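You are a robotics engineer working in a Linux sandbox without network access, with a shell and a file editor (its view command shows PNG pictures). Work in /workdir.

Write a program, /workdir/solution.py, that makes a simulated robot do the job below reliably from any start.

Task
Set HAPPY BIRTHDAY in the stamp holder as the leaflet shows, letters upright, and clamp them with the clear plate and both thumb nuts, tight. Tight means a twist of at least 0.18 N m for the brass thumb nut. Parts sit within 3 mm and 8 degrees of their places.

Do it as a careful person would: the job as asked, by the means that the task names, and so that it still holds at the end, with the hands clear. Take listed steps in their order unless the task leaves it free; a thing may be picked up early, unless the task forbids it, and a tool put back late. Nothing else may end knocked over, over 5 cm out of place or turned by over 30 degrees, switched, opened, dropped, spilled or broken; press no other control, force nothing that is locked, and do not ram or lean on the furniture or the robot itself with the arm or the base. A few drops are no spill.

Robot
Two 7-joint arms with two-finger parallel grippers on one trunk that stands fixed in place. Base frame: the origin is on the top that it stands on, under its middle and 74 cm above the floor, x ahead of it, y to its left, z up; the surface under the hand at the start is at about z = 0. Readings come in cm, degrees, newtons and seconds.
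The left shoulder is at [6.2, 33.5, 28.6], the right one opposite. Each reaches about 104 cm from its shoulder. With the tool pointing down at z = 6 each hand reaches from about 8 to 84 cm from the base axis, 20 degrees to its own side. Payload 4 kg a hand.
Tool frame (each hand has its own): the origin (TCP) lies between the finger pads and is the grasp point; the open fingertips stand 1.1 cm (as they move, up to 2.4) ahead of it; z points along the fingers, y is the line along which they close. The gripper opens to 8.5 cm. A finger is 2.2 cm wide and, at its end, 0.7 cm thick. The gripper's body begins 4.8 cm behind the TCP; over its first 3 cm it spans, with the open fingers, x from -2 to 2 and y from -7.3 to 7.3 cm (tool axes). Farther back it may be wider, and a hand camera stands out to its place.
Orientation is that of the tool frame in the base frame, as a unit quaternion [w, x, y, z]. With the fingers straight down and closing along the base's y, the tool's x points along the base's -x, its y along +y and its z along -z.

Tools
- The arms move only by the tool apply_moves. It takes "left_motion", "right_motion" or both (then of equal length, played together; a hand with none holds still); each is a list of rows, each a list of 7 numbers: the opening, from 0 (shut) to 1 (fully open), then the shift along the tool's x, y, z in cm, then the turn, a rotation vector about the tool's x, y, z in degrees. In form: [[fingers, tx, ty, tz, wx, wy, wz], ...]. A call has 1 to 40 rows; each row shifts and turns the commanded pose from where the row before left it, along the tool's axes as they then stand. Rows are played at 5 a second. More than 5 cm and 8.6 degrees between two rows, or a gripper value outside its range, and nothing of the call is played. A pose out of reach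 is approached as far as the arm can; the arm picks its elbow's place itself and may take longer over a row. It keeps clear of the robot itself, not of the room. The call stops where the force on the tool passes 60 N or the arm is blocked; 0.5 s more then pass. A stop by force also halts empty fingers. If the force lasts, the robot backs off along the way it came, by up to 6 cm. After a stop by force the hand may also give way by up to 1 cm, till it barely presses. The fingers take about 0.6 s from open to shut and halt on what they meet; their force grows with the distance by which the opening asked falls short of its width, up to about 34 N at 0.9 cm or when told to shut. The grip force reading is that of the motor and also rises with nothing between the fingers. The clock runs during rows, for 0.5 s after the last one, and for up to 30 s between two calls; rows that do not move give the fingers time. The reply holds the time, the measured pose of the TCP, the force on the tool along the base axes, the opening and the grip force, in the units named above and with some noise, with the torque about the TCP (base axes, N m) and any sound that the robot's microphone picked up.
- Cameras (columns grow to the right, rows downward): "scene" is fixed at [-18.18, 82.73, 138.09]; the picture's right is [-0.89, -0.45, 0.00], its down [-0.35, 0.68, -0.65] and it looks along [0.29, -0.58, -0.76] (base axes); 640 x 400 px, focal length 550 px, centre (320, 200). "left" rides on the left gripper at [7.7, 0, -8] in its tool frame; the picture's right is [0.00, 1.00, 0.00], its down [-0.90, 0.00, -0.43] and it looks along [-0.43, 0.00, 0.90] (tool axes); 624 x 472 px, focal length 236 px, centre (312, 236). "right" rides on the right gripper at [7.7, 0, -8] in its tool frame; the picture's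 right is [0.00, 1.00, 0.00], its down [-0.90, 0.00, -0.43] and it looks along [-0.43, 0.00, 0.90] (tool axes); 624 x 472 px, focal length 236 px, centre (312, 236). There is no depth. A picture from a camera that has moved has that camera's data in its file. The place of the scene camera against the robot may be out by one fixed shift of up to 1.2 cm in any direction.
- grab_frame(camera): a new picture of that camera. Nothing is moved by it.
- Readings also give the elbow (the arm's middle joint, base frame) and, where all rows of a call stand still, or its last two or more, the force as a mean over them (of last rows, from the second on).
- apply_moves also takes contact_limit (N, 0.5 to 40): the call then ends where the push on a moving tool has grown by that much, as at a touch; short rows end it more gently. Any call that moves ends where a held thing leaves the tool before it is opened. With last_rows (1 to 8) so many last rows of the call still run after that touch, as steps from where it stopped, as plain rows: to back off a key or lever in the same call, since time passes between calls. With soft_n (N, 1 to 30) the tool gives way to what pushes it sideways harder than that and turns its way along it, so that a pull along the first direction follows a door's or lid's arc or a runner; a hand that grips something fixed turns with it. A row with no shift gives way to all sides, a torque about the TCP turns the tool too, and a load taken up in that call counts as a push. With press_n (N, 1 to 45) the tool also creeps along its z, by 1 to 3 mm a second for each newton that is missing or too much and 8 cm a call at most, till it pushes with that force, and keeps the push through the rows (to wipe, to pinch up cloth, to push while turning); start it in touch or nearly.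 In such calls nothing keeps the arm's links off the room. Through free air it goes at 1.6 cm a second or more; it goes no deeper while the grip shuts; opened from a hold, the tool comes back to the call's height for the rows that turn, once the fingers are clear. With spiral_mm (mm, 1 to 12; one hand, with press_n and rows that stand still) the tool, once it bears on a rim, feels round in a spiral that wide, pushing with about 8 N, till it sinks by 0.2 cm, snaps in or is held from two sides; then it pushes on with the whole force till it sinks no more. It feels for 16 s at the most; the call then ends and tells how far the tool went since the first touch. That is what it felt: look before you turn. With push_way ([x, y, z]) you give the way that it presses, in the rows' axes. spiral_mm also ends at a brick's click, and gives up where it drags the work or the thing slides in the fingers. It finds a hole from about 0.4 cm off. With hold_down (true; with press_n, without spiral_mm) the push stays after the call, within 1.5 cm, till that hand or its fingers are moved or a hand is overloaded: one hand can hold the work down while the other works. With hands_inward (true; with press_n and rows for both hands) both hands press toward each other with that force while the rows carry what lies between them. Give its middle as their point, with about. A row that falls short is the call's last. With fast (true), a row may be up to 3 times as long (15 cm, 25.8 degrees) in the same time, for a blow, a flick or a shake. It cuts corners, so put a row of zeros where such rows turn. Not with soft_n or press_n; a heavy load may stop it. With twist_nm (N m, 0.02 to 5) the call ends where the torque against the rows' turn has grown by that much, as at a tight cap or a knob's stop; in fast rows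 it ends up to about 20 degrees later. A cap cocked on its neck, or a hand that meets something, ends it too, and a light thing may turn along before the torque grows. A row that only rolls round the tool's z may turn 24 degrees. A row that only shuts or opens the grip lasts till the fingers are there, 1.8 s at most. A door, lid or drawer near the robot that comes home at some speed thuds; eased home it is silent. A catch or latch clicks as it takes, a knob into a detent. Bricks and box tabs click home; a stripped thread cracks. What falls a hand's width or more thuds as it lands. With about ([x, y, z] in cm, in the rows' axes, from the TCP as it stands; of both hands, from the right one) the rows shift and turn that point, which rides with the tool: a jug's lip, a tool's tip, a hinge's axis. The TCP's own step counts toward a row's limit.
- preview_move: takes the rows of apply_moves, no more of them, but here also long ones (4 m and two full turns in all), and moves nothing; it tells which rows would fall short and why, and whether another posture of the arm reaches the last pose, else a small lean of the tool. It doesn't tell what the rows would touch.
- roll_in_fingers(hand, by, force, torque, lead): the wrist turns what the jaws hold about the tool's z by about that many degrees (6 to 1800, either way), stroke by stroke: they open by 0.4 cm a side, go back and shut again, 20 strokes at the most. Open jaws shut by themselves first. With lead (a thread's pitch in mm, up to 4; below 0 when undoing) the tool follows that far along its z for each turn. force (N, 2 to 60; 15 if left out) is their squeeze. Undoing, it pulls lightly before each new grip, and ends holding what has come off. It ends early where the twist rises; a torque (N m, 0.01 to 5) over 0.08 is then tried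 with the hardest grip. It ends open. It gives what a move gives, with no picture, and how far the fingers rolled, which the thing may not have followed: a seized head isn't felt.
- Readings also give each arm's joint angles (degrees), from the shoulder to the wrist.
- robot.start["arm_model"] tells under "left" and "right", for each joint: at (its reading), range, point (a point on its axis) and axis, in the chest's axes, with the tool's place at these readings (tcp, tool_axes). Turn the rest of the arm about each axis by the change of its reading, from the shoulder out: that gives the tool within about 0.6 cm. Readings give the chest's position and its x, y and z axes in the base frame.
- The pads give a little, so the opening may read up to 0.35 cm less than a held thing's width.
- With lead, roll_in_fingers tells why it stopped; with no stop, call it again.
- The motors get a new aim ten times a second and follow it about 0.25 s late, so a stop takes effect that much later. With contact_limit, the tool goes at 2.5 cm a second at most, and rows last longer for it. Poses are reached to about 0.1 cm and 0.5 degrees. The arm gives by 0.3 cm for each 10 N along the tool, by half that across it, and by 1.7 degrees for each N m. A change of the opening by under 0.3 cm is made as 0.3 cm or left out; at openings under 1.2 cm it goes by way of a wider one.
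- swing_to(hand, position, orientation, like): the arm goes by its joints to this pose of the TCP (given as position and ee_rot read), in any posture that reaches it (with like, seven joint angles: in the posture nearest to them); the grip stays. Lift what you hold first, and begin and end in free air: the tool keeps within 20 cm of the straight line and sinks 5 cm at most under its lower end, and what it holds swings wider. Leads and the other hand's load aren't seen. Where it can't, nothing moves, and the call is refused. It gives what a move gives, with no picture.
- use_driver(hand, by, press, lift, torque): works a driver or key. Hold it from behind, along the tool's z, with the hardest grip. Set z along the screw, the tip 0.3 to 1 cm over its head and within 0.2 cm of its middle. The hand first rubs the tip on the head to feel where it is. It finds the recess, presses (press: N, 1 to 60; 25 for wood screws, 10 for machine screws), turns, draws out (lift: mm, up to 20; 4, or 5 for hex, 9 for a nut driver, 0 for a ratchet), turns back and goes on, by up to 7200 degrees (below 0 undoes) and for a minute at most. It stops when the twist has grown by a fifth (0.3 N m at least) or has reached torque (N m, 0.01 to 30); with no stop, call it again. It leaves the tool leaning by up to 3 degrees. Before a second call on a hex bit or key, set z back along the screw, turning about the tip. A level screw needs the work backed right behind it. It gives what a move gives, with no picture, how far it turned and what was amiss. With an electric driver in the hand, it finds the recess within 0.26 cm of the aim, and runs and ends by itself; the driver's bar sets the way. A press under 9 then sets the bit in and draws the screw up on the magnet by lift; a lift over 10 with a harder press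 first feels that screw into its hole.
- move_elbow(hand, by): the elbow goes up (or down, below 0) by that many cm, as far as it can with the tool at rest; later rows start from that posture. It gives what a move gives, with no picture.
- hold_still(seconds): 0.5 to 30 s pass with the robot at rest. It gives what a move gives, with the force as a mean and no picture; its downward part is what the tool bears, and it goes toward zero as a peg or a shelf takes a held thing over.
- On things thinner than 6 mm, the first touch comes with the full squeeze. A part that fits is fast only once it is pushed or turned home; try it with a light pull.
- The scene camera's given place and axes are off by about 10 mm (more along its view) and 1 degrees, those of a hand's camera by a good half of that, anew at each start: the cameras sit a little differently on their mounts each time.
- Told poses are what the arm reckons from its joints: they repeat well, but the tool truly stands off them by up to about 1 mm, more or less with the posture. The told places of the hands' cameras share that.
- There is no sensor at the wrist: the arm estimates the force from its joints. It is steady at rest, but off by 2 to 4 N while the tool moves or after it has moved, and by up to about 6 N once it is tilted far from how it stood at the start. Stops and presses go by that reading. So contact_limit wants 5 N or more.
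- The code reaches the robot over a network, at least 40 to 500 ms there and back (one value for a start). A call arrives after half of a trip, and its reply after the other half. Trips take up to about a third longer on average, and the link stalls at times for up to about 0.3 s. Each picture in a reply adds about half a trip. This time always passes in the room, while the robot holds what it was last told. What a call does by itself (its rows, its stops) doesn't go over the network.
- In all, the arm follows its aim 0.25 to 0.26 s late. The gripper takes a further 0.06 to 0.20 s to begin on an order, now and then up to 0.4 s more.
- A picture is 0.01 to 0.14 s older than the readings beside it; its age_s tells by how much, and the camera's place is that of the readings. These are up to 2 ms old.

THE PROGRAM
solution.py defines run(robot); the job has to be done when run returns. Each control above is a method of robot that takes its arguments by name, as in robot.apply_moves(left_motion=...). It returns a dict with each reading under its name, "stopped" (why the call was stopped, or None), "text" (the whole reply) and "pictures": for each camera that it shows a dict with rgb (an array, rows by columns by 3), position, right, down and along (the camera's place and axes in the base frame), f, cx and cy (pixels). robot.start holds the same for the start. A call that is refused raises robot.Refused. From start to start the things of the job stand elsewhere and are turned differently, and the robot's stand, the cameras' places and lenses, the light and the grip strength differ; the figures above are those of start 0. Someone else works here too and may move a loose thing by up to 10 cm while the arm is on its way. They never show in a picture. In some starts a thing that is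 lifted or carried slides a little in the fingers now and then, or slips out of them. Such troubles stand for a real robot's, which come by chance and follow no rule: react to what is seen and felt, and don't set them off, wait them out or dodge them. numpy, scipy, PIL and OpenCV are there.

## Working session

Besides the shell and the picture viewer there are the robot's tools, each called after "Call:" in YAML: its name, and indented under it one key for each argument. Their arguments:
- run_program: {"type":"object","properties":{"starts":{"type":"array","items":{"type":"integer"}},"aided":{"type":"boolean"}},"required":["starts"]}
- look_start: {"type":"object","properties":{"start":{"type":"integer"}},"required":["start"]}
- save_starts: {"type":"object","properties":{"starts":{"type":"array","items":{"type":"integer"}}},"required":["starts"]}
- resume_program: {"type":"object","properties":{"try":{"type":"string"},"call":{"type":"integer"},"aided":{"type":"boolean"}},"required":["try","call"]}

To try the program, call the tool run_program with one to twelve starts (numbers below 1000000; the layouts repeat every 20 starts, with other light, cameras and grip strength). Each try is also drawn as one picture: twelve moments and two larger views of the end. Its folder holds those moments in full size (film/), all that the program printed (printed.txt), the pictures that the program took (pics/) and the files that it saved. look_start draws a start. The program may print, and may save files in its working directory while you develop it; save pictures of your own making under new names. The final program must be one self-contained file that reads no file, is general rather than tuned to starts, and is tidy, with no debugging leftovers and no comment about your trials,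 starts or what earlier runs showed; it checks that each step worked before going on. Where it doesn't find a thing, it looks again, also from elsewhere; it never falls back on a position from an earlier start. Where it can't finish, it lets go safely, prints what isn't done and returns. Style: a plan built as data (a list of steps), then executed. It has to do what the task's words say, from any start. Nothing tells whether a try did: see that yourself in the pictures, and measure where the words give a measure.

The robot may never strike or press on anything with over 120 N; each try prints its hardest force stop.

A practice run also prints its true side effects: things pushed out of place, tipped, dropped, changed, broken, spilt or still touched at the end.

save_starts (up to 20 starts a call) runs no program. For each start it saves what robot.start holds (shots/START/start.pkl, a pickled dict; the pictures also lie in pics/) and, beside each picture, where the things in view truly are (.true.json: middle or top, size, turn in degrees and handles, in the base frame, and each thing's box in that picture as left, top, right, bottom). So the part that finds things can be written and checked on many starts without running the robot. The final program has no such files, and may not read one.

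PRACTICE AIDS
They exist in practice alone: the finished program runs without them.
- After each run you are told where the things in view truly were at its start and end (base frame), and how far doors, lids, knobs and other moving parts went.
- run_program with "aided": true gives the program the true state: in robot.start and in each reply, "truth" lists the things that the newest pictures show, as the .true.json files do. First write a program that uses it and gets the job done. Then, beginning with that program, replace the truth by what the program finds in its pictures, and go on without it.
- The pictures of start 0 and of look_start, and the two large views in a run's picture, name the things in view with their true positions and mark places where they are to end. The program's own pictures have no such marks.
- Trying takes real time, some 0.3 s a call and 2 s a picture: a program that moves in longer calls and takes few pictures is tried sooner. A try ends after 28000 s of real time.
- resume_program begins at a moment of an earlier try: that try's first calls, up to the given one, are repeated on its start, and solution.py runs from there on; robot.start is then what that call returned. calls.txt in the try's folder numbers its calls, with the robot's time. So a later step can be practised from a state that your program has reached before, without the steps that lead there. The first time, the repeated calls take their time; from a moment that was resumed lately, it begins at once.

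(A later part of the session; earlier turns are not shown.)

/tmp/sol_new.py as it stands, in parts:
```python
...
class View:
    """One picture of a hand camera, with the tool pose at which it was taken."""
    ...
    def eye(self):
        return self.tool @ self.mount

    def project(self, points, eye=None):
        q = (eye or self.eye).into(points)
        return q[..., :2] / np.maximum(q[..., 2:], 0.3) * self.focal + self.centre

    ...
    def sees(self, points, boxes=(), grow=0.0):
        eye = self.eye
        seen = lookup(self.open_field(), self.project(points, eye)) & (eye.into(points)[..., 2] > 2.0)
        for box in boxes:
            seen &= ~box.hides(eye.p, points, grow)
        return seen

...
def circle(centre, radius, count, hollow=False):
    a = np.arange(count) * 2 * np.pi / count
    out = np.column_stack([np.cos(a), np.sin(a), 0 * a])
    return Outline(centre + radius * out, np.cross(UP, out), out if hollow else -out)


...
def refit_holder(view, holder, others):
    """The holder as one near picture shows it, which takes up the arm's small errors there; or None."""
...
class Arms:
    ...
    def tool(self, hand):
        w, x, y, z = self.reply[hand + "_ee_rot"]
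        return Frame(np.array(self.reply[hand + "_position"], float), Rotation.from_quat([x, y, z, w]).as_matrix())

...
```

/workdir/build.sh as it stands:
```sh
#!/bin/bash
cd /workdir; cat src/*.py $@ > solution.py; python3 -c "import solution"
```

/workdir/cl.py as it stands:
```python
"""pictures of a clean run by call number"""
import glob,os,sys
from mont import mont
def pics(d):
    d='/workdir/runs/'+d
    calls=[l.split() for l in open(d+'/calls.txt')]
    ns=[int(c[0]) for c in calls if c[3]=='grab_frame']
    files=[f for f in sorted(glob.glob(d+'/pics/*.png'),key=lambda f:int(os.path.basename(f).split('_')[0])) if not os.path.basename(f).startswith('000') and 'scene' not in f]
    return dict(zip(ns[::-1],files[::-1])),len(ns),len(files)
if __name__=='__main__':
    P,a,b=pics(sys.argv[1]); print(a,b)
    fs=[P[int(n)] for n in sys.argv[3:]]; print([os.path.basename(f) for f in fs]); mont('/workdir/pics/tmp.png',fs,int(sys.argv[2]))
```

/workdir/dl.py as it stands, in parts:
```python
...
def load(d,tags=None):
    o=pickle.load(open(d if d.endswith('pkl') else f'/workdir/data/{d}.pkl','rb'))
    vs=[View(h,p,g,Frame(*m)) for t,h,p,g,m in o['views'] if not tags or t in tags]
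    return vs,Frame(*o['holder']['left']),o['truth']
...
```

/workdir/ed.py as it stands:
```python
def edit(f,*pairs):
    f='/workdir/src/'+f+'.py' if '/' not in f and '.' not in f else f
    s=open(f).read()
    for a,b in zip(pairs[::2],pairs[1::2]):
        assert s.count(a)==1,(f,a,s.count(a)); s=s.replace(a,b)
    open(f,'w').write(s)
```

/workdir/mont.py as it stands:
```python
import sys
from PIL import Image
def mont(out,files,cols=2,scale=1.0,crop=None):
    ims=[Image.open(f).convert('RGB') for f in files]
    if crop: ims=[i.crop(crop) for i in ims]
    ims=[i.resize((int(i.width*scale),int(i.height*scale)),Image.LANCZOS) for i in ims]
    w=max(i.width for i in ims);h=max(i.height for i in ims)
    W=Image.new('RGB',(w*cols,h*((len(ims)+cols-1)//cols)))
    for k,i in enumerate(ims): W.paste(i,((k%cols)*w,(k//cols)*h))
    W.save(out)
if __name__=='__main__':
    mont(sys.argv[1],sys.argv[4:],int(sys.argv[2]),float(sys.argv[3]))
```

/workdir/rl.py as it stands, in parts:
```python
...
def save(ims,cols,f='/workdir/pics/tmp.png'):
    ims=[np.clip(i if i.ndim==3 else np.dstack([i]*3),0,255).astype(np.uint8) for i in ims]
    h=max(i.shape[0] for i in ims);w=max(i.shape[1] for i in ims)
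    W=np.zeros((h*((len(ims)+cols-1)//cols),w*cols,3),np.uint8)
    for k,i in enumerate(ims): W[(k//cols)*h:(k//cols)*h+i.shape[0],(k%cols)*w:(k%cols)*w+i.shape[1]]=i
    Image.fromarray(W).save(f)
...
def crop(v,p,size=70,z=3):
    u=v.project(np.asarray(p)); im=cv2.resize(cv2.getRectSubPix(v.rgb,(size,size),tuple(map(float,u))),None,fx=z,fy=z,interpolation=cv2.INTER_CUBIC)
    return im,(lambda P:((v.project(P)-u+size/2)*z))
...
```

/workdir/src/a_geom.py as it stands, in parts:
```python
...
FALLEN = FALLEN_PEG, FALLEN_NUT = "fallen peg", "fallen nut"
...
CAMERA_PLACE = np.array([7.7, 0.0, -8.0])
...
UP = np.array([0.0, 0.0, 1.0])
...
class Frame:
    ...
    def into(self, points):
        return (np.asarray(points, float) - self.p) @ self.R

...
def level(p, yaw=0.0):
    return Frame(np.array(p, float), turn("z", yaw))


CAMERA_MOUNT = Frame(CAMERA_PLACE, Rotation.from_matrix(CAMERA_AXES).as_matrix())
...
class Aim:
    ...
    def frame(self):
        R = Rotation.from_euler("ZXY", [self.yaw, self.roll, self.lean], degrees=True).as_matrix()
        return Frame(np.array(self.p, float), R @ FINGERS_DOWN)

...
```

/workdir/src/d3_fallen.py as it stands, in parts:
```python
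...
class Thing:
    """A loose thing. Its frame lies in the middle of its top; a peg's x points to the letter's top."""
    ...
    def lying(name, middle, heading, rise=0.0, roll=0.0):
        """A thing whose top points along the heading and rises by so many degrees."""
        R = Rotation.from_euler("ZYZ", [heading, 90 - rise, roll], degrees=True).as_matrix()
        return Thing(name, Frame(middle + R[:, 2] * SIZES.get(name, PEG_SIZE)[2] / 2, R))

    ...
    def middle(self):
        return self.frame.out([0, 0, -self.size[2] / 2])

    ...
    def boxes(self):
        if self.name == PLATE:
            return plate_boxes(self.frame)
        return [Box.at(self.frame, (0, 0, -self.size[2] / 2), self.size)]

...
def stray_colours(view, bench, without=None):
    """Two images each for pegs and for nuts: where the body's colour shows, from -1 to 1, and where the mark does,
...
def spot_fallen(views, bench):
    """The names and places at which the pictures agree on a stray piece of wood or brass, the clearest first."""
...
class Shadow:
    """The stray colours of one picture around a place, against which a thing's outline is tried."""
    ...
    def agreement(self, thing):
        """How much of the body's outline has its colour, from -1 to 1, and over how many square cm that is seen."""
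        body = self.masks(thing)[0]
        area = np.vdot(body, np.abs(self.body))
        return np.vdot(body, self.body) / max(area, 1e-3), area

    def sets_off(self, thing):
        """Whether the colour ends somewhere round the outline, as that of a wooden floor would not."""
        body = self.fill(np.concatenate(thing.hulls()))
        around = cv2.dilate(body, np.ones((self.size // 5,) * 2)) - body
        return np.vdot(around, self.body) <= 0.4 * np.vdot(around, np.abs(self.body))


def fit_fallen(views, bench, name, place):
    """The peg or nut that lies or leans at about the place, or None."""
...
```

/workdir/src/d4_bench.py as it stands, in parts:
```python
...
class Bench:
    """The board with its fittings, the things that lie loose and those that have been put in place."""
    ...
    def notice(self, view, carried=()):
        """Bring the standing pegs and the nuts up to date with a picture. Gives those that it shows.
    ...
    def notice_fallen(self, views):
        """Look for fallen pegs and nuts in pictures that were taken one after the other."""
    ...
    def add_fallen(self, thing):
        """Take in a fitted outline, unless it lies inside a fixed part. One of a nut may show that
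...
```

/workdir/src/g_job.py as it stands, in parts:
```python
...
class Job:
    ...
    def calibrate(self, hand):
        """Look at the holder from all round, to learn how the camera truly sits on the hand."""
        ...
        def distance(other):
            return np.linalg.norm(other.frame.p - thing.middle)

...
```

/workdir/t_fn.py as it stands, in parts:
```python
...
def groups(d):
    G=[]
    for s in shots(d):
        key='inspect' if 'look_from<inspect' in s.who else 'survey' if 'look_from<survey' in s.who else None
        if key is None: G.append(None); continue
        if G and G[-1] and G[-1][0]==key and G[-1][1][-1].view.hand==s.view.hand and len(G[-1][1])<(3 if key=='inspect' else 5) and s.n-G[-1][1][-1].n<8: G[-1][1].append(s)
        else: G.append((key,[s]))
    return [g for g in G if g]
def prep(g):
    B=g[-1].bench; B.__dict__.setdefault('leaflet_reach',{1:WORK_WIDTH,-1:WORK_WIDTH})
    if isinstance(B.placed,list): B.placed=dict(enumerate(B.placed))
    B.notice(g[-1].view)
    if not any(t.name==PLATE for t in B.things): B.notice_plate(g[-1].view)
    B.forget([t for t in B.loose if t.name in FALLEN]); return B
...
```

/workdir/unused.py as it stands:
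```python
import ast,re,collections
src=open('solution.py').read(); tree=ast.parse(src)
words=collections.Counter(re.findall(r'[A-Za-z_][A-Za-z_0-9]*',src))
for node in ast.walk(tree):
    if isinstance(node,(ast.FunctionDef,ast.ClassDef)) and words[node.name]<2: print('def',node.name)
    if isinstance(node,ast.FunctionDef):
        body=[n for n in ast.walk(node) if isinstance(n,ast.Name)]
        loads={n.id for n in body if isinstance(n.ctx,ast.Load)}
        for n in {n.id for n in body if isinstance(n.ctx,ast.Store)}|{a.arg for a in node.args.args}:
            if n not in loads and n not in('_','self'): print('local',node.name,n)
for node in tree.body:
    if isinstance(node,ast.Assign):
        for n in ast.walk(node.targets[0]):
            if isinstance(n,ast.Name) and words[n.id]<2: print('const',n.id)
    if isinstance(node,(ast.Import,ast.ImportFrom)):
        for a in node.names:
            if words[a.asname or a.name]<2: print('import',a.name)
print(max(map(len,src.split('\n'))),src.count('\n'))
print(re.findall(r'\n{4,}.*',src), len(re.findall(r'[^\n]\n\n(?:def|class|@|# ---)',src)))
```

```bash
cd /workdir && cat > t_7015.py <<'E'
from rl import *
import cl
P,_,_=cl.pics('032_start7015')
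def V(n,gap,mount=CAMERA_MOUNT):
    f=P[n]; j=json.load(open(f[:-3]+'json')); j['rgb']=np.array(Image.open(f).convert('RGB')); return View(f.split('_')[-1][:-4],j,gap,mount)
ns=sorted(P)
mount,H=calibrate([V(n,8.5) for n in ns[1:6]],level((27,-7,3.2),0)); print(mount.p-CAMERA_PLACE,H.p,H.yaw)
D=np.array([46.2,29.0,2.3])
if __name__=='__main__':
  ims=[]
  for n in ns:
    if 'left' not in P[n] or not 200<n<560: continue
    v=V(n,8.5,mount)
    d=np.linalg.norm(v.eye.p-D)
    if d<40 and v.sees(D[None])[0]:
        print(n,v.tool.p.round(1),'dist %.0f'%d,v.project(D).round())
        im,to=crop(v,D,90,2); im=im.copy(); cv2.putText(im,str(n),(2,14),0,0.5,(255,255,0)); ims.append(im)
  save(ims[:28],7)
E
OMP_NUM_THREADS=1 python3 t_7015.py
```

```text
[-0.10239257  0.36419553  0.33628333] [26.96329925 -7.00772529  3.17682607] 0.07843748321925903
207 [27.1 20.2 12. ] dist 25 [12. 54.]
213 [30.2 29.2 12. ] dist 25 [112. 233.]
219 [29.8 27.5 12. ] dist 22 [529. 122.]
227 [46.1 27.8  7.8] dist 14 [306. 230.]
233 [46.1 29.1 12. ] dist 19 [307. 227.]
236 [46.1 29.  12. ] dist 19 [308. 225.]
239 [46.1 29.1 12. ] dist 19 [311. 228.]
245 [39.1  5.  16.2] dist 39 [260. 372.]
248 [39.1 15.  16.2] dist 31 [251. 319.]
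251 [39.1 24.9 16.2] dist 26 [241. 247.]
254 [39.1 34.  16.2] dist 23 [227. 155.]
257 [46.1 28.9 12. ] dist 19 [307. 229.]
260 [46.1 28.9 12.1] dist 19 [306. 226.]
263 [46.1 28.9 12.1] dist 19 [309. 226.]
283 [45.1 37.  16.2] dist 27 [320. 278.]
286 [45.1 25.9 16.2] dist 22 [318. 176.]
289 [45.  14.9 16.2] dist 23 [256.  29.]
298 [46.2 29.  12. ] dist 19 [309. 227.]
301 [46.2 28.9 12. ] dist 19 [308. 227.]
304 [46.2 28.9 12. ] dist 19 [309. 228.]
374 [39.1  5.  16.2] dist 39 [259. 372.]
377 [39.1 15.  16.2] dist 31 [252. 319.]
380 [39.1 25.  16.2] dist 26 [241. 247.]
383 [39.1 34.  16.2] dist 23 [228. 156.]
386 [46.1 28.9 12. ] dist 19 [307. 229.]
389 [46.1 29.  12. ] dist 19 [308. 226.]
392 [46.1 28.9 12. ] dist 19 [310. 226.]
415 [45.2 37.  16.2] dist 27 [319. 278.]
418 [45.1 25.9 16.2] dist 22 [318. 177.]
421 [45.  15.  16.1] dist 23 [255.  31.]
430 [46.1 28.9 12. ] dist 19 [310. 226.]
433 [46.1 29.  12. ] dist 19 [307. 226.]
436 [46.1 28.9 12. ] dist 19 [307. 228.]
474 [39.   5.  16.2] dist 39 [259. 373.]
477 [39.1 15.  16.2] dist 31 [251. 319.]
480 [39.1 25.  16.1] dist 26 [241. 247.]
483 [39.2 34.  16.2] dist 23 [228. 157.]
486 [46.1 28.9 12. ] dist 19 [307. 229.]
489 [46.1 28.9 12.1] dist 19 [307. 226.]
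492 [46.1 28.9 12. ] dist 19 [309. 226.]
515 [45.1 37.  16.2] dist 27 [320. 278.]
518 [45.  26.  16.2] dist 22 [319. 177.]
521 [45.  15.  16.3] dist 23 [255.  30.]
530 [46.2 28.9 12. ] dist 19 [309. 227.]
533 [46.2 29.  12. ] dist 19 [308. 227.]
536 [46.2 28.9 12. ] dist 19 [308. 229.]
```

View /workdir/pics/tmp.png

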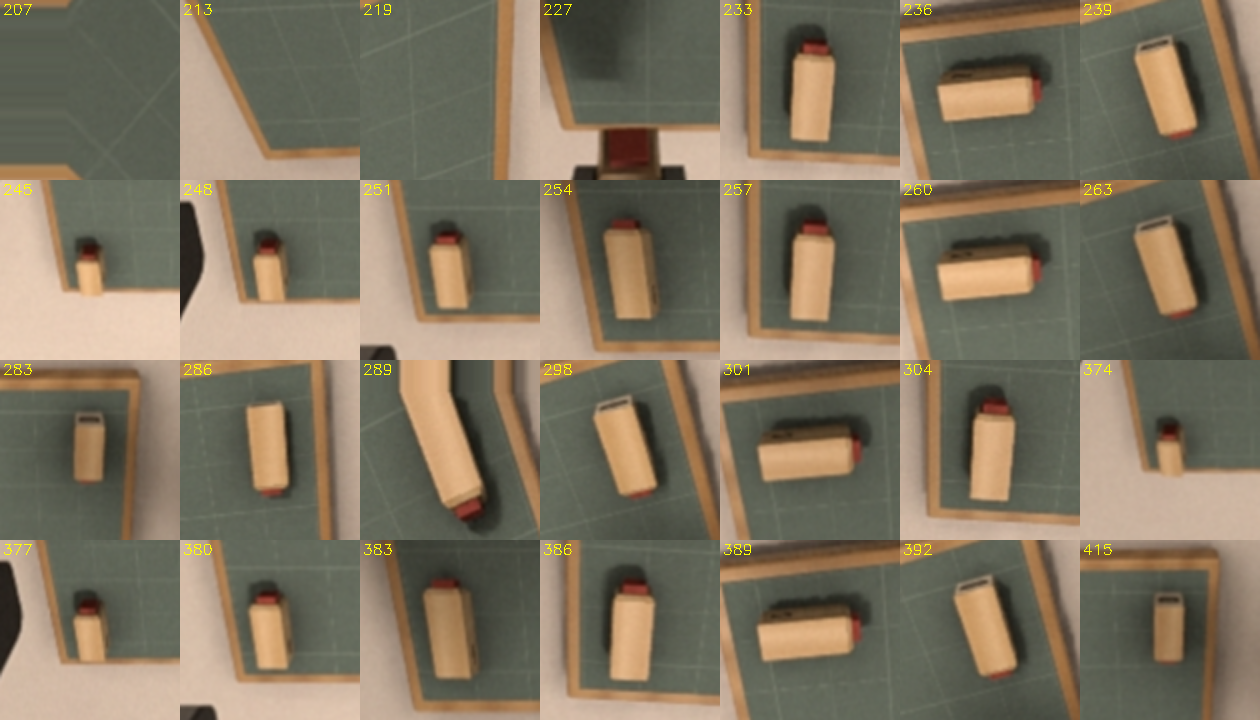

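```bash
cd /workdir && cat > t_7015b.py <<'E'
from t_7015 import *
b=Bench(H)
for seq in ((233,236,239),(257,260,263),(298,301,304),(245,248,251,254)):
    vs=[V(n,8.5,mount) for n in seq]
    sp=spot_fallen(vs,b); print(seq,len(sp),[(n,p.round(1).tolist()) for n,p in sp if np.linalg.norm(p-D)<3][:3])
    t=fit_fallen(vs,b,FALLEN_PEG,D); print('  fit',None if t is None else (t.middle.round(2),round(t.frame.tilt,1)))
    if t is None: t=Thing.lying(FALLEN_PEG,D,104)
    for v in vs:
        s=Shadow(v,b,FALLEN_PEG,D); print('   ',np.round(s.agreement(t),2),s.sets_off(t))
vs=[V(n,8.5,mount) for n in (233,236,239)]
ims=[v.rgb for v in vs]+[127+127*stray_colours(v,b)[FALLEN_PEG][0] for v in vs]
save([cv2.resize(i.astype(np.float32),None,fx=.66,fy=.66) for i in ims],3)
E
OMP_NUM_THREADS=1 python3 t_7015b.py
```

```text
[-0.10239257  0.36419553  0.33628333] [26.96329925 -7.00772529  3.17682607] 0.07843748321925903
(233, 236, 239) 317 [('fallen peg', [46.4, 29.0, 2.3]), ('fallen peg', [46.4, 29.0, 3.0]), ('fallen peg', [46.4, 29.5, 2.3])]
  fit (array([46.12, 28.94,  2.23]), 90.0)
    [0.98 5.18] True
    [0.99 6.72] True
    [0.99 5.71] True
(257, 260, 263) 304 [('fallen peg', [46.4, 29.0, 2.3]), ('fallen peg', [46.4, 29.0, 3.0]), ('fallen peg', [46.4, 29.5, 2.3])]
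  fit (array([46.14, 28.94,  2.23]), 90.0)
    [0.98 5.17] True
    [0.99 6.74] True
    [0.99 5.75] True
(298, 301, 304) 311 [('fallen peg', [46.4, 28.5, 3.0]), ('fallen peg', [46.4, 29.0, 2.3]), ('fallen peg', [46.4, 29.0, 3.0])]
  fit (array([46.12, 28.91,  2.23]), 90.0)
    [0.99 5.73] True
    [0.99 6.77] True
    [0.98 5.16] True
(245, 248, 251, 254) 67 [('fallen peg', [46.4, 29.0, 2.3]), ('fallen peg', [46.4, 29.5, 2.3]), ('fallen peg', [46.4, 30.0, 2.3])]
  fit (array([46.14, 28.94,  2.23]), 90.0)
    [0.84 3.63] True
    [0.92 4.93] True
    [0.97 6.19] True
    [0.99 7.36] True
```

View /workdir/pics/tmp.png

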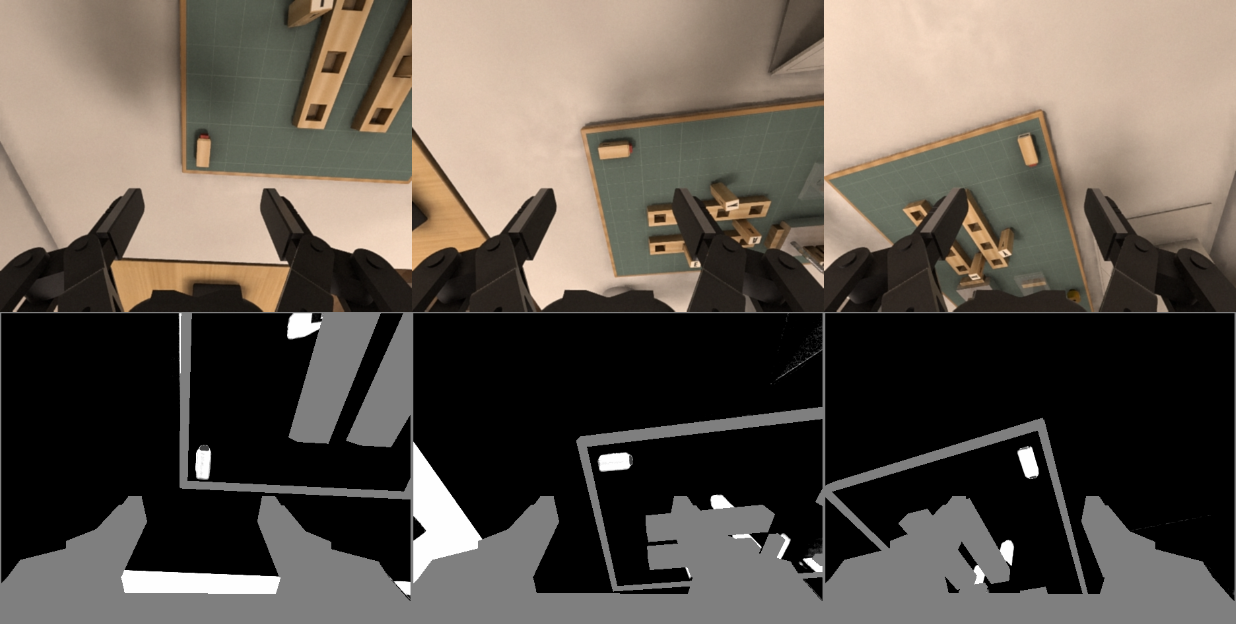

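```bash
cd /workdir && cat > t_7015c.py <<'E'
from t_7015 import *
print([(n,P[n].split('_')[-1][0]) for n in ns if n<240])
rs=[n for n in ns if 'right' in P[n]]
mr,HR=calibrate([V(n,8.5) for n in rs[:5]],H); print('right',mr.p-CAMERA_PLACE,HR.p,HR.yaw)
M={'left':mount,'right':mr}; HH={'left':H,'right':HR}
def W(n,g=8.5): return V(n,g,M[P[n].split('_')[-1][:-4]])
for n in ns:
    if 150<n<207:
        v=W(n,2.5); h=refit_holder(v,HH[v.hand],[])
        print(n,v.hand,v.tool.p.round(1),None if h is None else (h.p.round(2),round(h.yaw,2)))
for yaw in (-1,-.6,-.3,0,.3,.6,1):
  b=Bench(H@level((0,0,0),yaw))
  for n in (245,248,251,254,207,213,219): b.notice(W(n))
  vs=[W(n) for n in (233,236,239)]
  sp=spot_fallen(vs,b)
  b.notice_fallen(vs)
  print(yaw,len(sp),[k for k,(n,p) in enumerate(sp) if np.linalg.norm(p-D)<2][:1],[(t.name,t.middle.round(1).tolist()) for t in b.loose if t.name in FALLEN])
E
OMP_NUM_THREADS=1 python3 t_7015c.py
```

```text
[-0.10239257  0.36419553  0.33628333] [26.96329925 -7.00772529  3.17682607] 0.07843748321925903
[(4, 'l'), (8, 'l'), (11, 'l'), (14, 'l'), (17, 'l'), (20, 'l'), (23, 'l'), (26, 'l'), (29, 'l'), (32, 'l'), (35, 'l'), (39, 'r'), (42, 'r'), (45, 'r'), (48, 'r'), (51, 'r'), (54, 'r'), (57, 'r'), (60, 'r'), (63, 'r'), (66, 'r'), (70, 'l'), (75, 'l'), (79, 'l'), (83, 'r'), (88, 'r'), (93, 'r'), (96, 'r'), (101, 'r'), (105, 'r'), (108, 'r'), (113, 'r'), (117, 'r'), (120, 'r'), (125, 'r'), (129, 'r'), (133, 'l'), (138, 'l'), (142, 'l'), (145, 'l'), (150, 'l'), (154, 'l'), (158, 'r'), (163, 'r'), (167, 'r'), (171, 'l'), (176, 'l'), (180, 'l'), (184, 'r'), (189, 'r'), (193, 'r'), (197, 'l'), (204, 'l'), (207, 'l'), (210, 'l'), (213, 'l'), (216, 'l'), (219, 'l'), (222, 'l'), (227, 'l'), (233, 'l'), (236, 'l'), (239, 'l')]
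right [0.18443437 0.15079712 0.45452858] [27.04030894 -6.98908811  3.16849939] -0.07101021572117623
154 left [25.1 -2.6  9.4] (array([26.97, -7.02,  3.18]), 0.06)
158 right [ 37.3 -21.5  10.3] (array([27.12, -7.03,  3.17]), -0.17)
163 right [25.1 -4.3 10.9] (array([27.04, -6.97,  3.17]), -0.05)
167 right [25.1 -4.2 10.5] (array([27.04, -6.96,  3.17]), -0.07)
171 left [27.4 13.8 10.4] None
176 left [25.1 -6.8 10.8] (array([26.96, -6.99,  3.18]), 0.11)
180 left [25.  -6.7 10.3] (array([26.96, -7.01,  3.19]), 0.11)
184 right [ 38.9 -38.6  10.4] None
189 right [25.1 -8.3 10.9] None
193 right [25.1 -8.3 10.5] (array([27.05, -6.98,  3.17]), -0.1)
197 left [27.9 32.3 10.3] None
204 left [27.  20.1 12. ] None
-1 263 [98] []
-0.6 319 [0] [('fallen peg', [46.1, 28.9, 2.2])]
-0.3 291 [104] []
0 290 [0] [('fallen peg', [46.1, 28.9, 2.2])]
0.3 276 [0] [('fallen peg', [46.1, 28.9, 2.2])]
0.6 281 [0] [('fallen peg', [46.1, 28.9, 2.2])]
1 319 [0] [('fallen peg', [46.1, 28.9, 2.2])]
```

```bash
cd /workdir && cat > t_7015d.py <<'E'
from t_7015 import *
def W(n,g=8.5): return V(n,g,mount)
_ff=fit_fallen
import rl
def ff(views,bench,name,place):
    t=_ff(views,bench,name,place); print('     try',name,(H.into(place)+[0,0,3.2]).round(1),len(views),None if t is None else t.middle.round(1)); return t
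rl.fit_fallen=ff
for yaw in (-.3,0):
  b=Bench(H@level((0,0,0),yaw))
  for n in (245,248,251,254,207,213,219): b.notice(W(n))
  print([(t.name,H.into(t.middle).round(1).tolist()) for t in b.loose])
  vs=[W(n) for n in (233,236,239)]
  sp=spot_fallen(vs,b)
  b.notice_fallen(vs)
  print(yaw,len(sp),[k for k,(n,p) in enumerate(sp) if np.linalg.norm(p-D)<2][:1])
  if yaw<0:
    ims=[]
    for v in vs:
      im=v.rgb*0.6+100*(stray_colours(v,b)[FALLEN_PEG][0][...,None]>0.3)*np.array([0,1,1])
      for _,p in sp[:104]: cv2.circle(im,tuple(np.round(v.project(p)).astype(int).tolist()),1,(255,0,255),-1)
      ims.append(im)
    save(ims,2)
E
OMP_NUM_THREADS=1 python3 t_7015d.py
```

```text
[-0.10239257  0.36419553  0.33628333] [26.96329925 -7.00772529  3.17682607] 0.07843748321925903
[('Y', [11.6, 22.8, 0.3]), ('A', [4.8, 18.5, 0.3]), ('H', [1.9, 3.9, 0.5]), ('A', [2.0, 1.9, 0.5]), ('P', [1.9, -0.1, 0.5]), ('I', [-1.8, 5.0, 0.5]), ('H', [-1.8, -1.1, 0.5]), ('B', [-1.9, 6.9, 0.5]), ('R', [-1.9, 2.9, 0.5]), ('T', [-1.9, 1.0, 0.5]), ('nut', [18.5, 0.8, -0.8]), ('E', [0.5, 26.2, 0.5])]
     try fallen peg [10.8 58.4  3.8] 2 None
     try fallen peg [12.8 57.9  3.8] 2 None
     try fallen peg [13.3 59.9  3.8] 2 None
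     try fallen peg [14.3 58.9  3.1] 2 None
     try fallen peg [15.3 57.9  3.8] 2 None
     try fallen peg [15.3 59.9  3.8] 2 None
     try fallen peg [16.3 58.9  3.1] 2 None
     try fallen peg [17.3 57.9  3.8] 2 None
-0.3 291 [104]
[('Y', [11.6, 22.8, 0.3]), ('A', [4.8, 18.5, 0.3]), ('H', [1.9, 3.9, 0.5]), ('A', [2.0, 1.9, 0.5]), ('P', [1.9, -0.1, 0.5]), ('I', [-1.8, 5.0, 0.5]), ('H', [-1.8, -1.1, 0.5]), ('B', [-1.9, 6.9, 0.5]), ('R', [-1.9, 2.9, 0.5]), ('T', [-1.9, 1.0, 0.5]), ('nut', [18.5, 0.8, -0.8]), ('E', [0.5, 26.2, 0.5])]
     try fallen peg [19.5 36.   2.3] 3 [46.1 28.9  2.2]
     try fallen peg [11.  58.   3.8] 2 None
     try fallen peg [12.5 59.   3.8] 2 None
     try fallen peg [14.  58.   3.8] 2 None
     try fallen peg [14.  60.   3.8] 2 None
     try fallen peg [15.  59.   3.1] 2 None
     try fallen peg [16.  58.   3.8] 2 None
     try fallen peg [16.  60.   3.8] 2 None
0 290 [0]
```

View /workdir/pics/tmp.png

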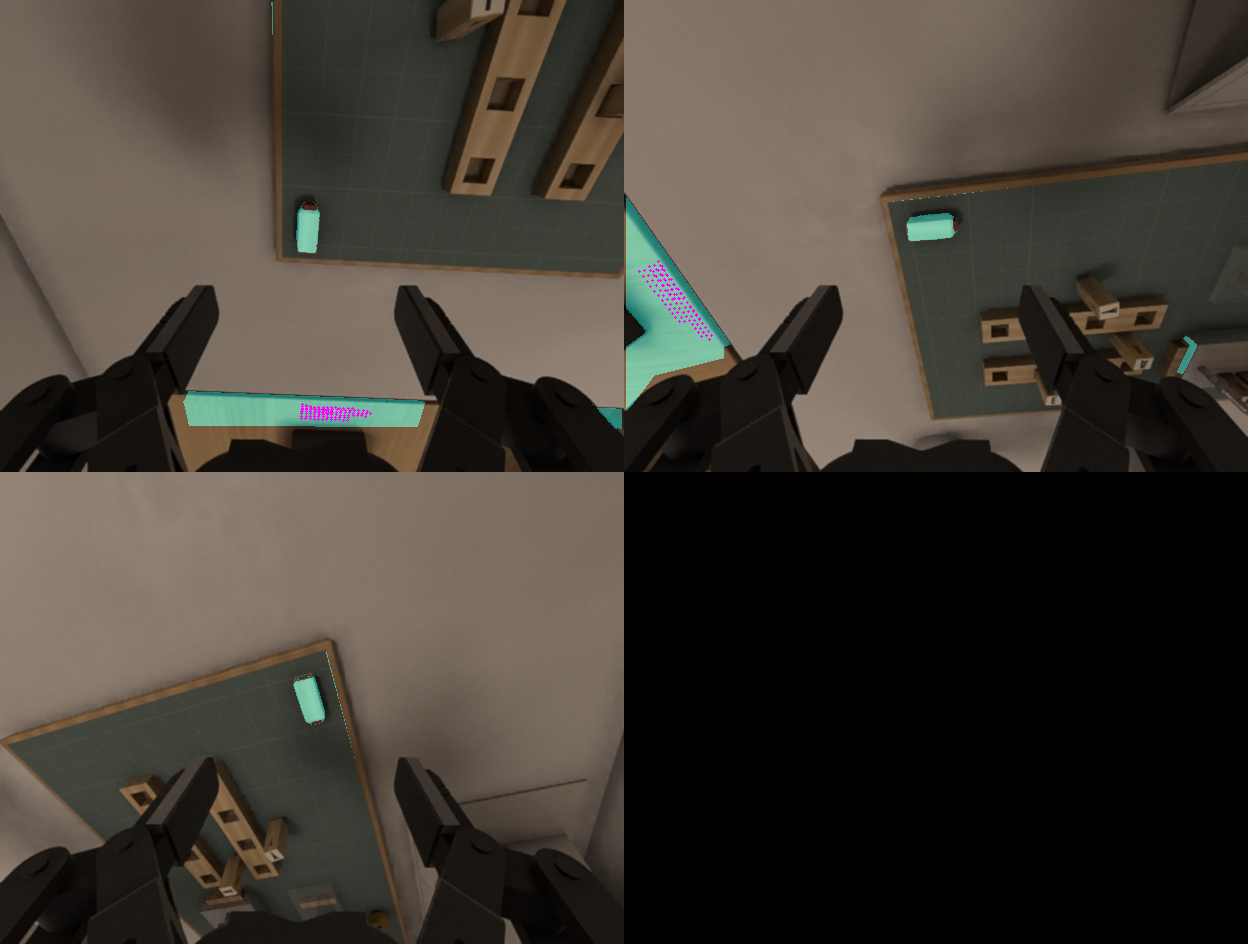

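```bash
cd /workdir && cp -r src src_bak_v3 && python3 - <<'E'
from ed import edit
edit('d4_bench', '''        """Look for fallen pegs and nuts in pictures that were taken one after the other."""
        places = spot_fallen(views, self)
        for _ in range(8):
            if not places:
                break
            name, place = places[0]
''', '''        """Look for fallen pegs and nuts in pictures that were taken one after the other.
        Places near those where nothing fitted come last, since wooden furniture gives many of them."""
        places, vain = spot_fallen(views, self), []
        for _ in range(10):
            if not places:
                break
            name, place = min(places, key=lambda entry: sum(np.linalg.norm(entry[1] - p) < 7 for p in vain))
''', '''            if thing is not None:
                places = [(other, p) for other, p in places if thing.boxes[0].distance(p) > 0.8]
''', '''            if thing is None:
                vain.append(place)
            else:
                places = [(other, p) for other, p in places if thing.boxes[0].distance(p) > 0.8]
''')
E
OMP_NUM_THREADS=1 python3 t_7015c.py | tail -7; cat t_fn.py; ls runs | grep -E "^02[3-9]" | tr '\n' ' '
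```

```text
-1 263 [98] [('fallen peg', [46.1, 28.9, 2.2])]
-0.6 319 [0] [('fallen peg', [46.1, 28.9, 2.2])]
-0.3 291 [104] [('fallen peg', [46.1, 28.9, 2.2])]
0 290 [0] [('fallen peg', [46.1, 28.9, 2.2])]
0.3 276 [0] [('fallen peg', [46.1, 28.9, 2.2])]
0.6 281 [0] [('fallen peg', [46.1, 28.9, 2.2])]
1 319 [0] [('fallen peg', [46.1, 28.9, 2.2])]
"""replay notice_fallen on logged groups of pictures"""
from rl import *
from multiprocessing import Pool
def groups(d):
    G=[]
    for s in shots(d):
        key='inspect' if 'look_from<inspect' in s.who else 'survey' if 'look_from<survey' in s.who else None
        if key is None: G.append(None); continue
        if G and G[-1] and G[-1][0]==key and G[-1][1][-1].view.hand==s.view.hand and len(G[-1][1])<(3 if key=='inspect' else 5) and s.n-G[-1][1][-1].n<8: G[-1][1].append(s)
        else: G.append((key,[s]))
    return [g for g in G if g]
def prep(g):
    B=g[-1].bench; B.__dict__.setdefault('leaflet_reach',{1:WORK_WIDTH,-1:WORK_WIDTH})
    if isinstance(B.placed,list): B.placed=dict(enumerate(B.placed))
    B.notice(g[-1].view)
    if not any(t.name==PLATE for t in B.things): B.notice_plate(g[-1].view)
    B.forget([t for t in B.loose if t.name in FALLEN]); return B
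def axis(t): return t['tilt']
def one(d):
    out=[]
    for key,g in groups(d):
        B=prep(g); V=[s.view for s in g]; t0=time.time(); B.notice_fallen(V); dt=time.time()-t0
        T={tuple(t['centre']):t for s in g for t in s.truth if 'peg' in t['name'] or 'nut' in t['name']}
        F=[t for t in B.loose if t.name in FALLEN]; txt=[]; hit=set()
        for f in F:
            t=min(T.values(),key=lambda t:np.linalg.norm(f.middle-t['centre'])); e=np.linalg.norm(f.middle-t['centre'])
            if e<1.5 and ('nut' in t['name'])==(f.name==FALLEN_NUT):
                hit.add(tuple(t['centre'])); txt.append('%s%s e%.2f t%d/%d'%('BAD ' if e>0.45 or abs(f.frame.tilt-t['tilt'])>15 else '',t['name'].split()[1],e,round(f.frame.tilt),t['tilt']))
            else: txt.append('PHANTOM %s %s t%d'%(f.name,B.holder.into(f.middle+3.2*UP).round(1),f.frame.tilt))
        for c,t in T.items():
            if t['tilt']>12 and c not in hit and sum(v.sees(np.array([c]))[0] and v.fineness(np.array(c))>7 for v in V)>=2: txt.append('MISS %s %s t%d'%(t['name'].split()[1],B.holder.into(np.array(c)+3.2*UP).round(1),t['tilt']))
        if txt or dt>3: out.append('%s %s%d %.1fs: %s'%(d,key[0],g[0].n,dt,'; '.join(txt)))
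    return out
if __name__=='__main__':
    ds=[os.path.basename(d) for a in sys.argv[1:] for d in sorted(glob.glob('runs/'+a+'*')) if os.path.exists(d+'/meta.pkl')]
    with Pool(2) as p:
        for o in p.imap(one,ds):
            for l in o: print(l,flush=True)
023_start6002 023_start6003 023_start6004 023_start6007 023_start6008 023_start6010 023_start6012 023_start6016 024_start6002 025_start6020 025_start6021 025_start6022 025_start6023 025_start6025 025_start6026 025_start6031 025_start6033 025_start6035 025_start6038 026_start6042 026_start6044 026_start6047 026_start6048 026_start6049 026_start6050 026_start6052 026_start6054 027_start7000 027_start7001 027_start7002 027_start7003 027_start7004 027_start7005 027_start7006 027_start7007 027_start7008 027_start7009 027_start7010 027_start7011 028_start3003 028_start3019 028_start5006 028_start6026 028_start7001 029_start6062 029_start6063 029_start6068 029_start6069 029_start6072 029_start6074 029_start6077 029_start6079 
```

```bash
cd /workdir && cat > t_fn6.py <<'E'
from t_fn import *
import rl, copy
def old(self, views):
    places = spot_fallen(views, self)
    for _ in range(8):
        if not places: break
        name, place = places[0]
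        nearest = sorted((view for view in views if view.sees(place[None])[0]), key=lambda view: np.linalg.norm(view.eye.p - place))
        thing = rl.fit_fallen(nearest[:4], self, name, place)
        places = [(other, p) for other, p in places if other != name or np.linalg.norm(p - place) > 1.6]
        if thing is not None:
            places = [(other, p) for other, p in places if thing.boxes[0].distance(p) > 0.8]
            self.add_fallen(thing)
_ff=rl.fit_fallen; fails=[0]
def ff(*a):
    t=_ff(*a); fails[0]+=t is None; return t
rl.fit_fallen=ff
def desc(B,T,before):
    txt=[]
    for f in B.loose:
        if f in before: continue
        t=min(T.values(),key=lambda t:np.linalg.norm(f.middle-t['centre'])); e=np.linalg.norm(f.middle-t['centre'])
        txt.append('%s e%.1f'%(t['name'].split()[1],e) if e<1.5 else 'PHANTOM %s %s'%(f.name,B.holder.into(f.middle+3.2*UP).round(0)))
    return sorted(txt)
def one(d):
    out=[];n=0;m=0
    for key,g in groups(d):
        B=prep(g); V=[s.view for s in g]; before=list(B.loose); placed=dict(B.placed); n+=1
        T={tuple(t['centre']):t for s in g for t in s.truth if 'peg' in t['name'] or 'nut' in t['name']}
        fails[0]=0; t0=time.time(); B.notice_fallen(V); dt=time.time()-t0; a=desc(B,T,before)
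        if fails[0]==0: continue
        m+=1
        B.loose=list(before); B.placed=placed; old(B,V); b=desc(B,T,before)
        if a!=b: out.append('%s %s%d %.1fs new %s old %s'%(d,key[0],g[0].n,dt,a,b))
    return out+['%s: %d groups, %d with a failed fit'%(d,n,m)]
if __name__=='__main__':
    ds=[os.path.basename(d) for a in sys.argv[1:] for d in sorted(glob.glob('runs/'+a+'*')) if os.path.exists(d+'/meta.pkl')]
    with Pool(2) as p:
        for o in p.imap(one,ds):
            for l in o: print(l,flush=True)
E
OMP_NUM_THREADS=1 timeout 560 python3 t_fn6.py 029 028 2>&1 | tail -40
```

```text
029_start6062: 5 groups, 1 with a failed fit
029_start6063: 4 groups, 2 with a failed fit
029_start6068: 14 groups, 3 with a failed fit
029_start6069: 10 groups, 1 with a failed fit
029_start6072: 14 groups, 2 with a failed fit
029_start6074: 6 groups, 2 with a failed fit
029_start6077: 25 groups, 3 with a failed fit
029_start6079: 14 groups, 5 with a failed fit
028_start3003: 2 groups, 0 with a failed fit
028_start3019: 2 groups, 0 with a failed fit
028_start5006: 5 groups, 1 with a failed fit
028_start6026: 5 groups, 2 with a failed fit
028_start7001: 8 groups, 1 with a failed fit
```

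```bash
cd /workdir && OMP_NUM_THREADS=1 timeout 570 python3 t_fn6.py 023 025 026 2>&1 | tail -50
```

```text
023_start6002: 18 groups, 0 with a failed fit
023_start6003: 15 groups, 9 with a failed fit
023_start6004: 9 groups, 4 with a failed fit
023_start6007: 11 groups, 2 with a failed fit
023_start6008: 35 groups, 4 with a failed fit
023_start6010: 11 groups, 0 with a failed fit
023_start6012: 14 groups, 6 with a failed fit
023_start6016: 13 groups, 0 with a failed fit
025_start6020: 26 groups, 4 with a failed fit
025_start6021 i92 6.7s new ['a e0.1', 'a e0.2'] old ['a e0.0', 'a e0.2']
025_start6021: 14 groups, 6 with a failed fit
025_start6022: 17 groups, 7 with a failed fit
025_start6023: 11 groups, 8 with a failed fit
025_start6025: 21 groups, 1 with a failed fit
025_start6026: 19 groups, 2 with a failed fit
025_start6031: 24 groups, 4 with a failed fit
025_start6033: 27 groups, 0 with a failed fit
025_start6035: 16 groups, 6 with a failed fit
025_start6038: 5 groups, 0 with a failed fit
026_start6042: 23 groups, 7 with a failed fit
026_start6044: 9 groups, 3 with a failed fit
026_start6047: 3 groups, 1 with a failed fit
026_start6048: 18 groups, 4 with a failed fit
026_start6049: 7 groups, 3 with a failed fit
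026_start6050: 5 groups, 1 with a failed fit
```

```bash
cd /workdir && ./build.sh && python3 unused.py && cp solution.py solution_v4.txt && md5sum solution.py && diff solution_v3.txt solution.py
```

```text
def __matmul__
def __add__
120 2200
[] 8
62f9c814dfb8b4ae5620cd1346d44b95  solution.py
1118,1120c1118,1121
<         """Look for fallen pegs and nuts in pictures that were taken one after the other."""
<         places = spot_fallen(views, self)
<         for _ in range(8):
---
>         """Look for fallen pegs and nuts in pictures that were taken one after the other.
>         Places near those where nothing fitted come last, since wooden furniture gives many of them."""
>         places, vain = spot_fallen(views, self), []
>         for _ in range(10):
1123c1124
<             name, place = places[0]
---
>             name, place = min(places, key=lambda entry: sum(np.linalg.norm(entry[1] - p) < 7 for p in vain))
1128c1129,1131
<             if thing is not None:
---
>             if thing is None:
>                 vain.append(place)
>             else:
```

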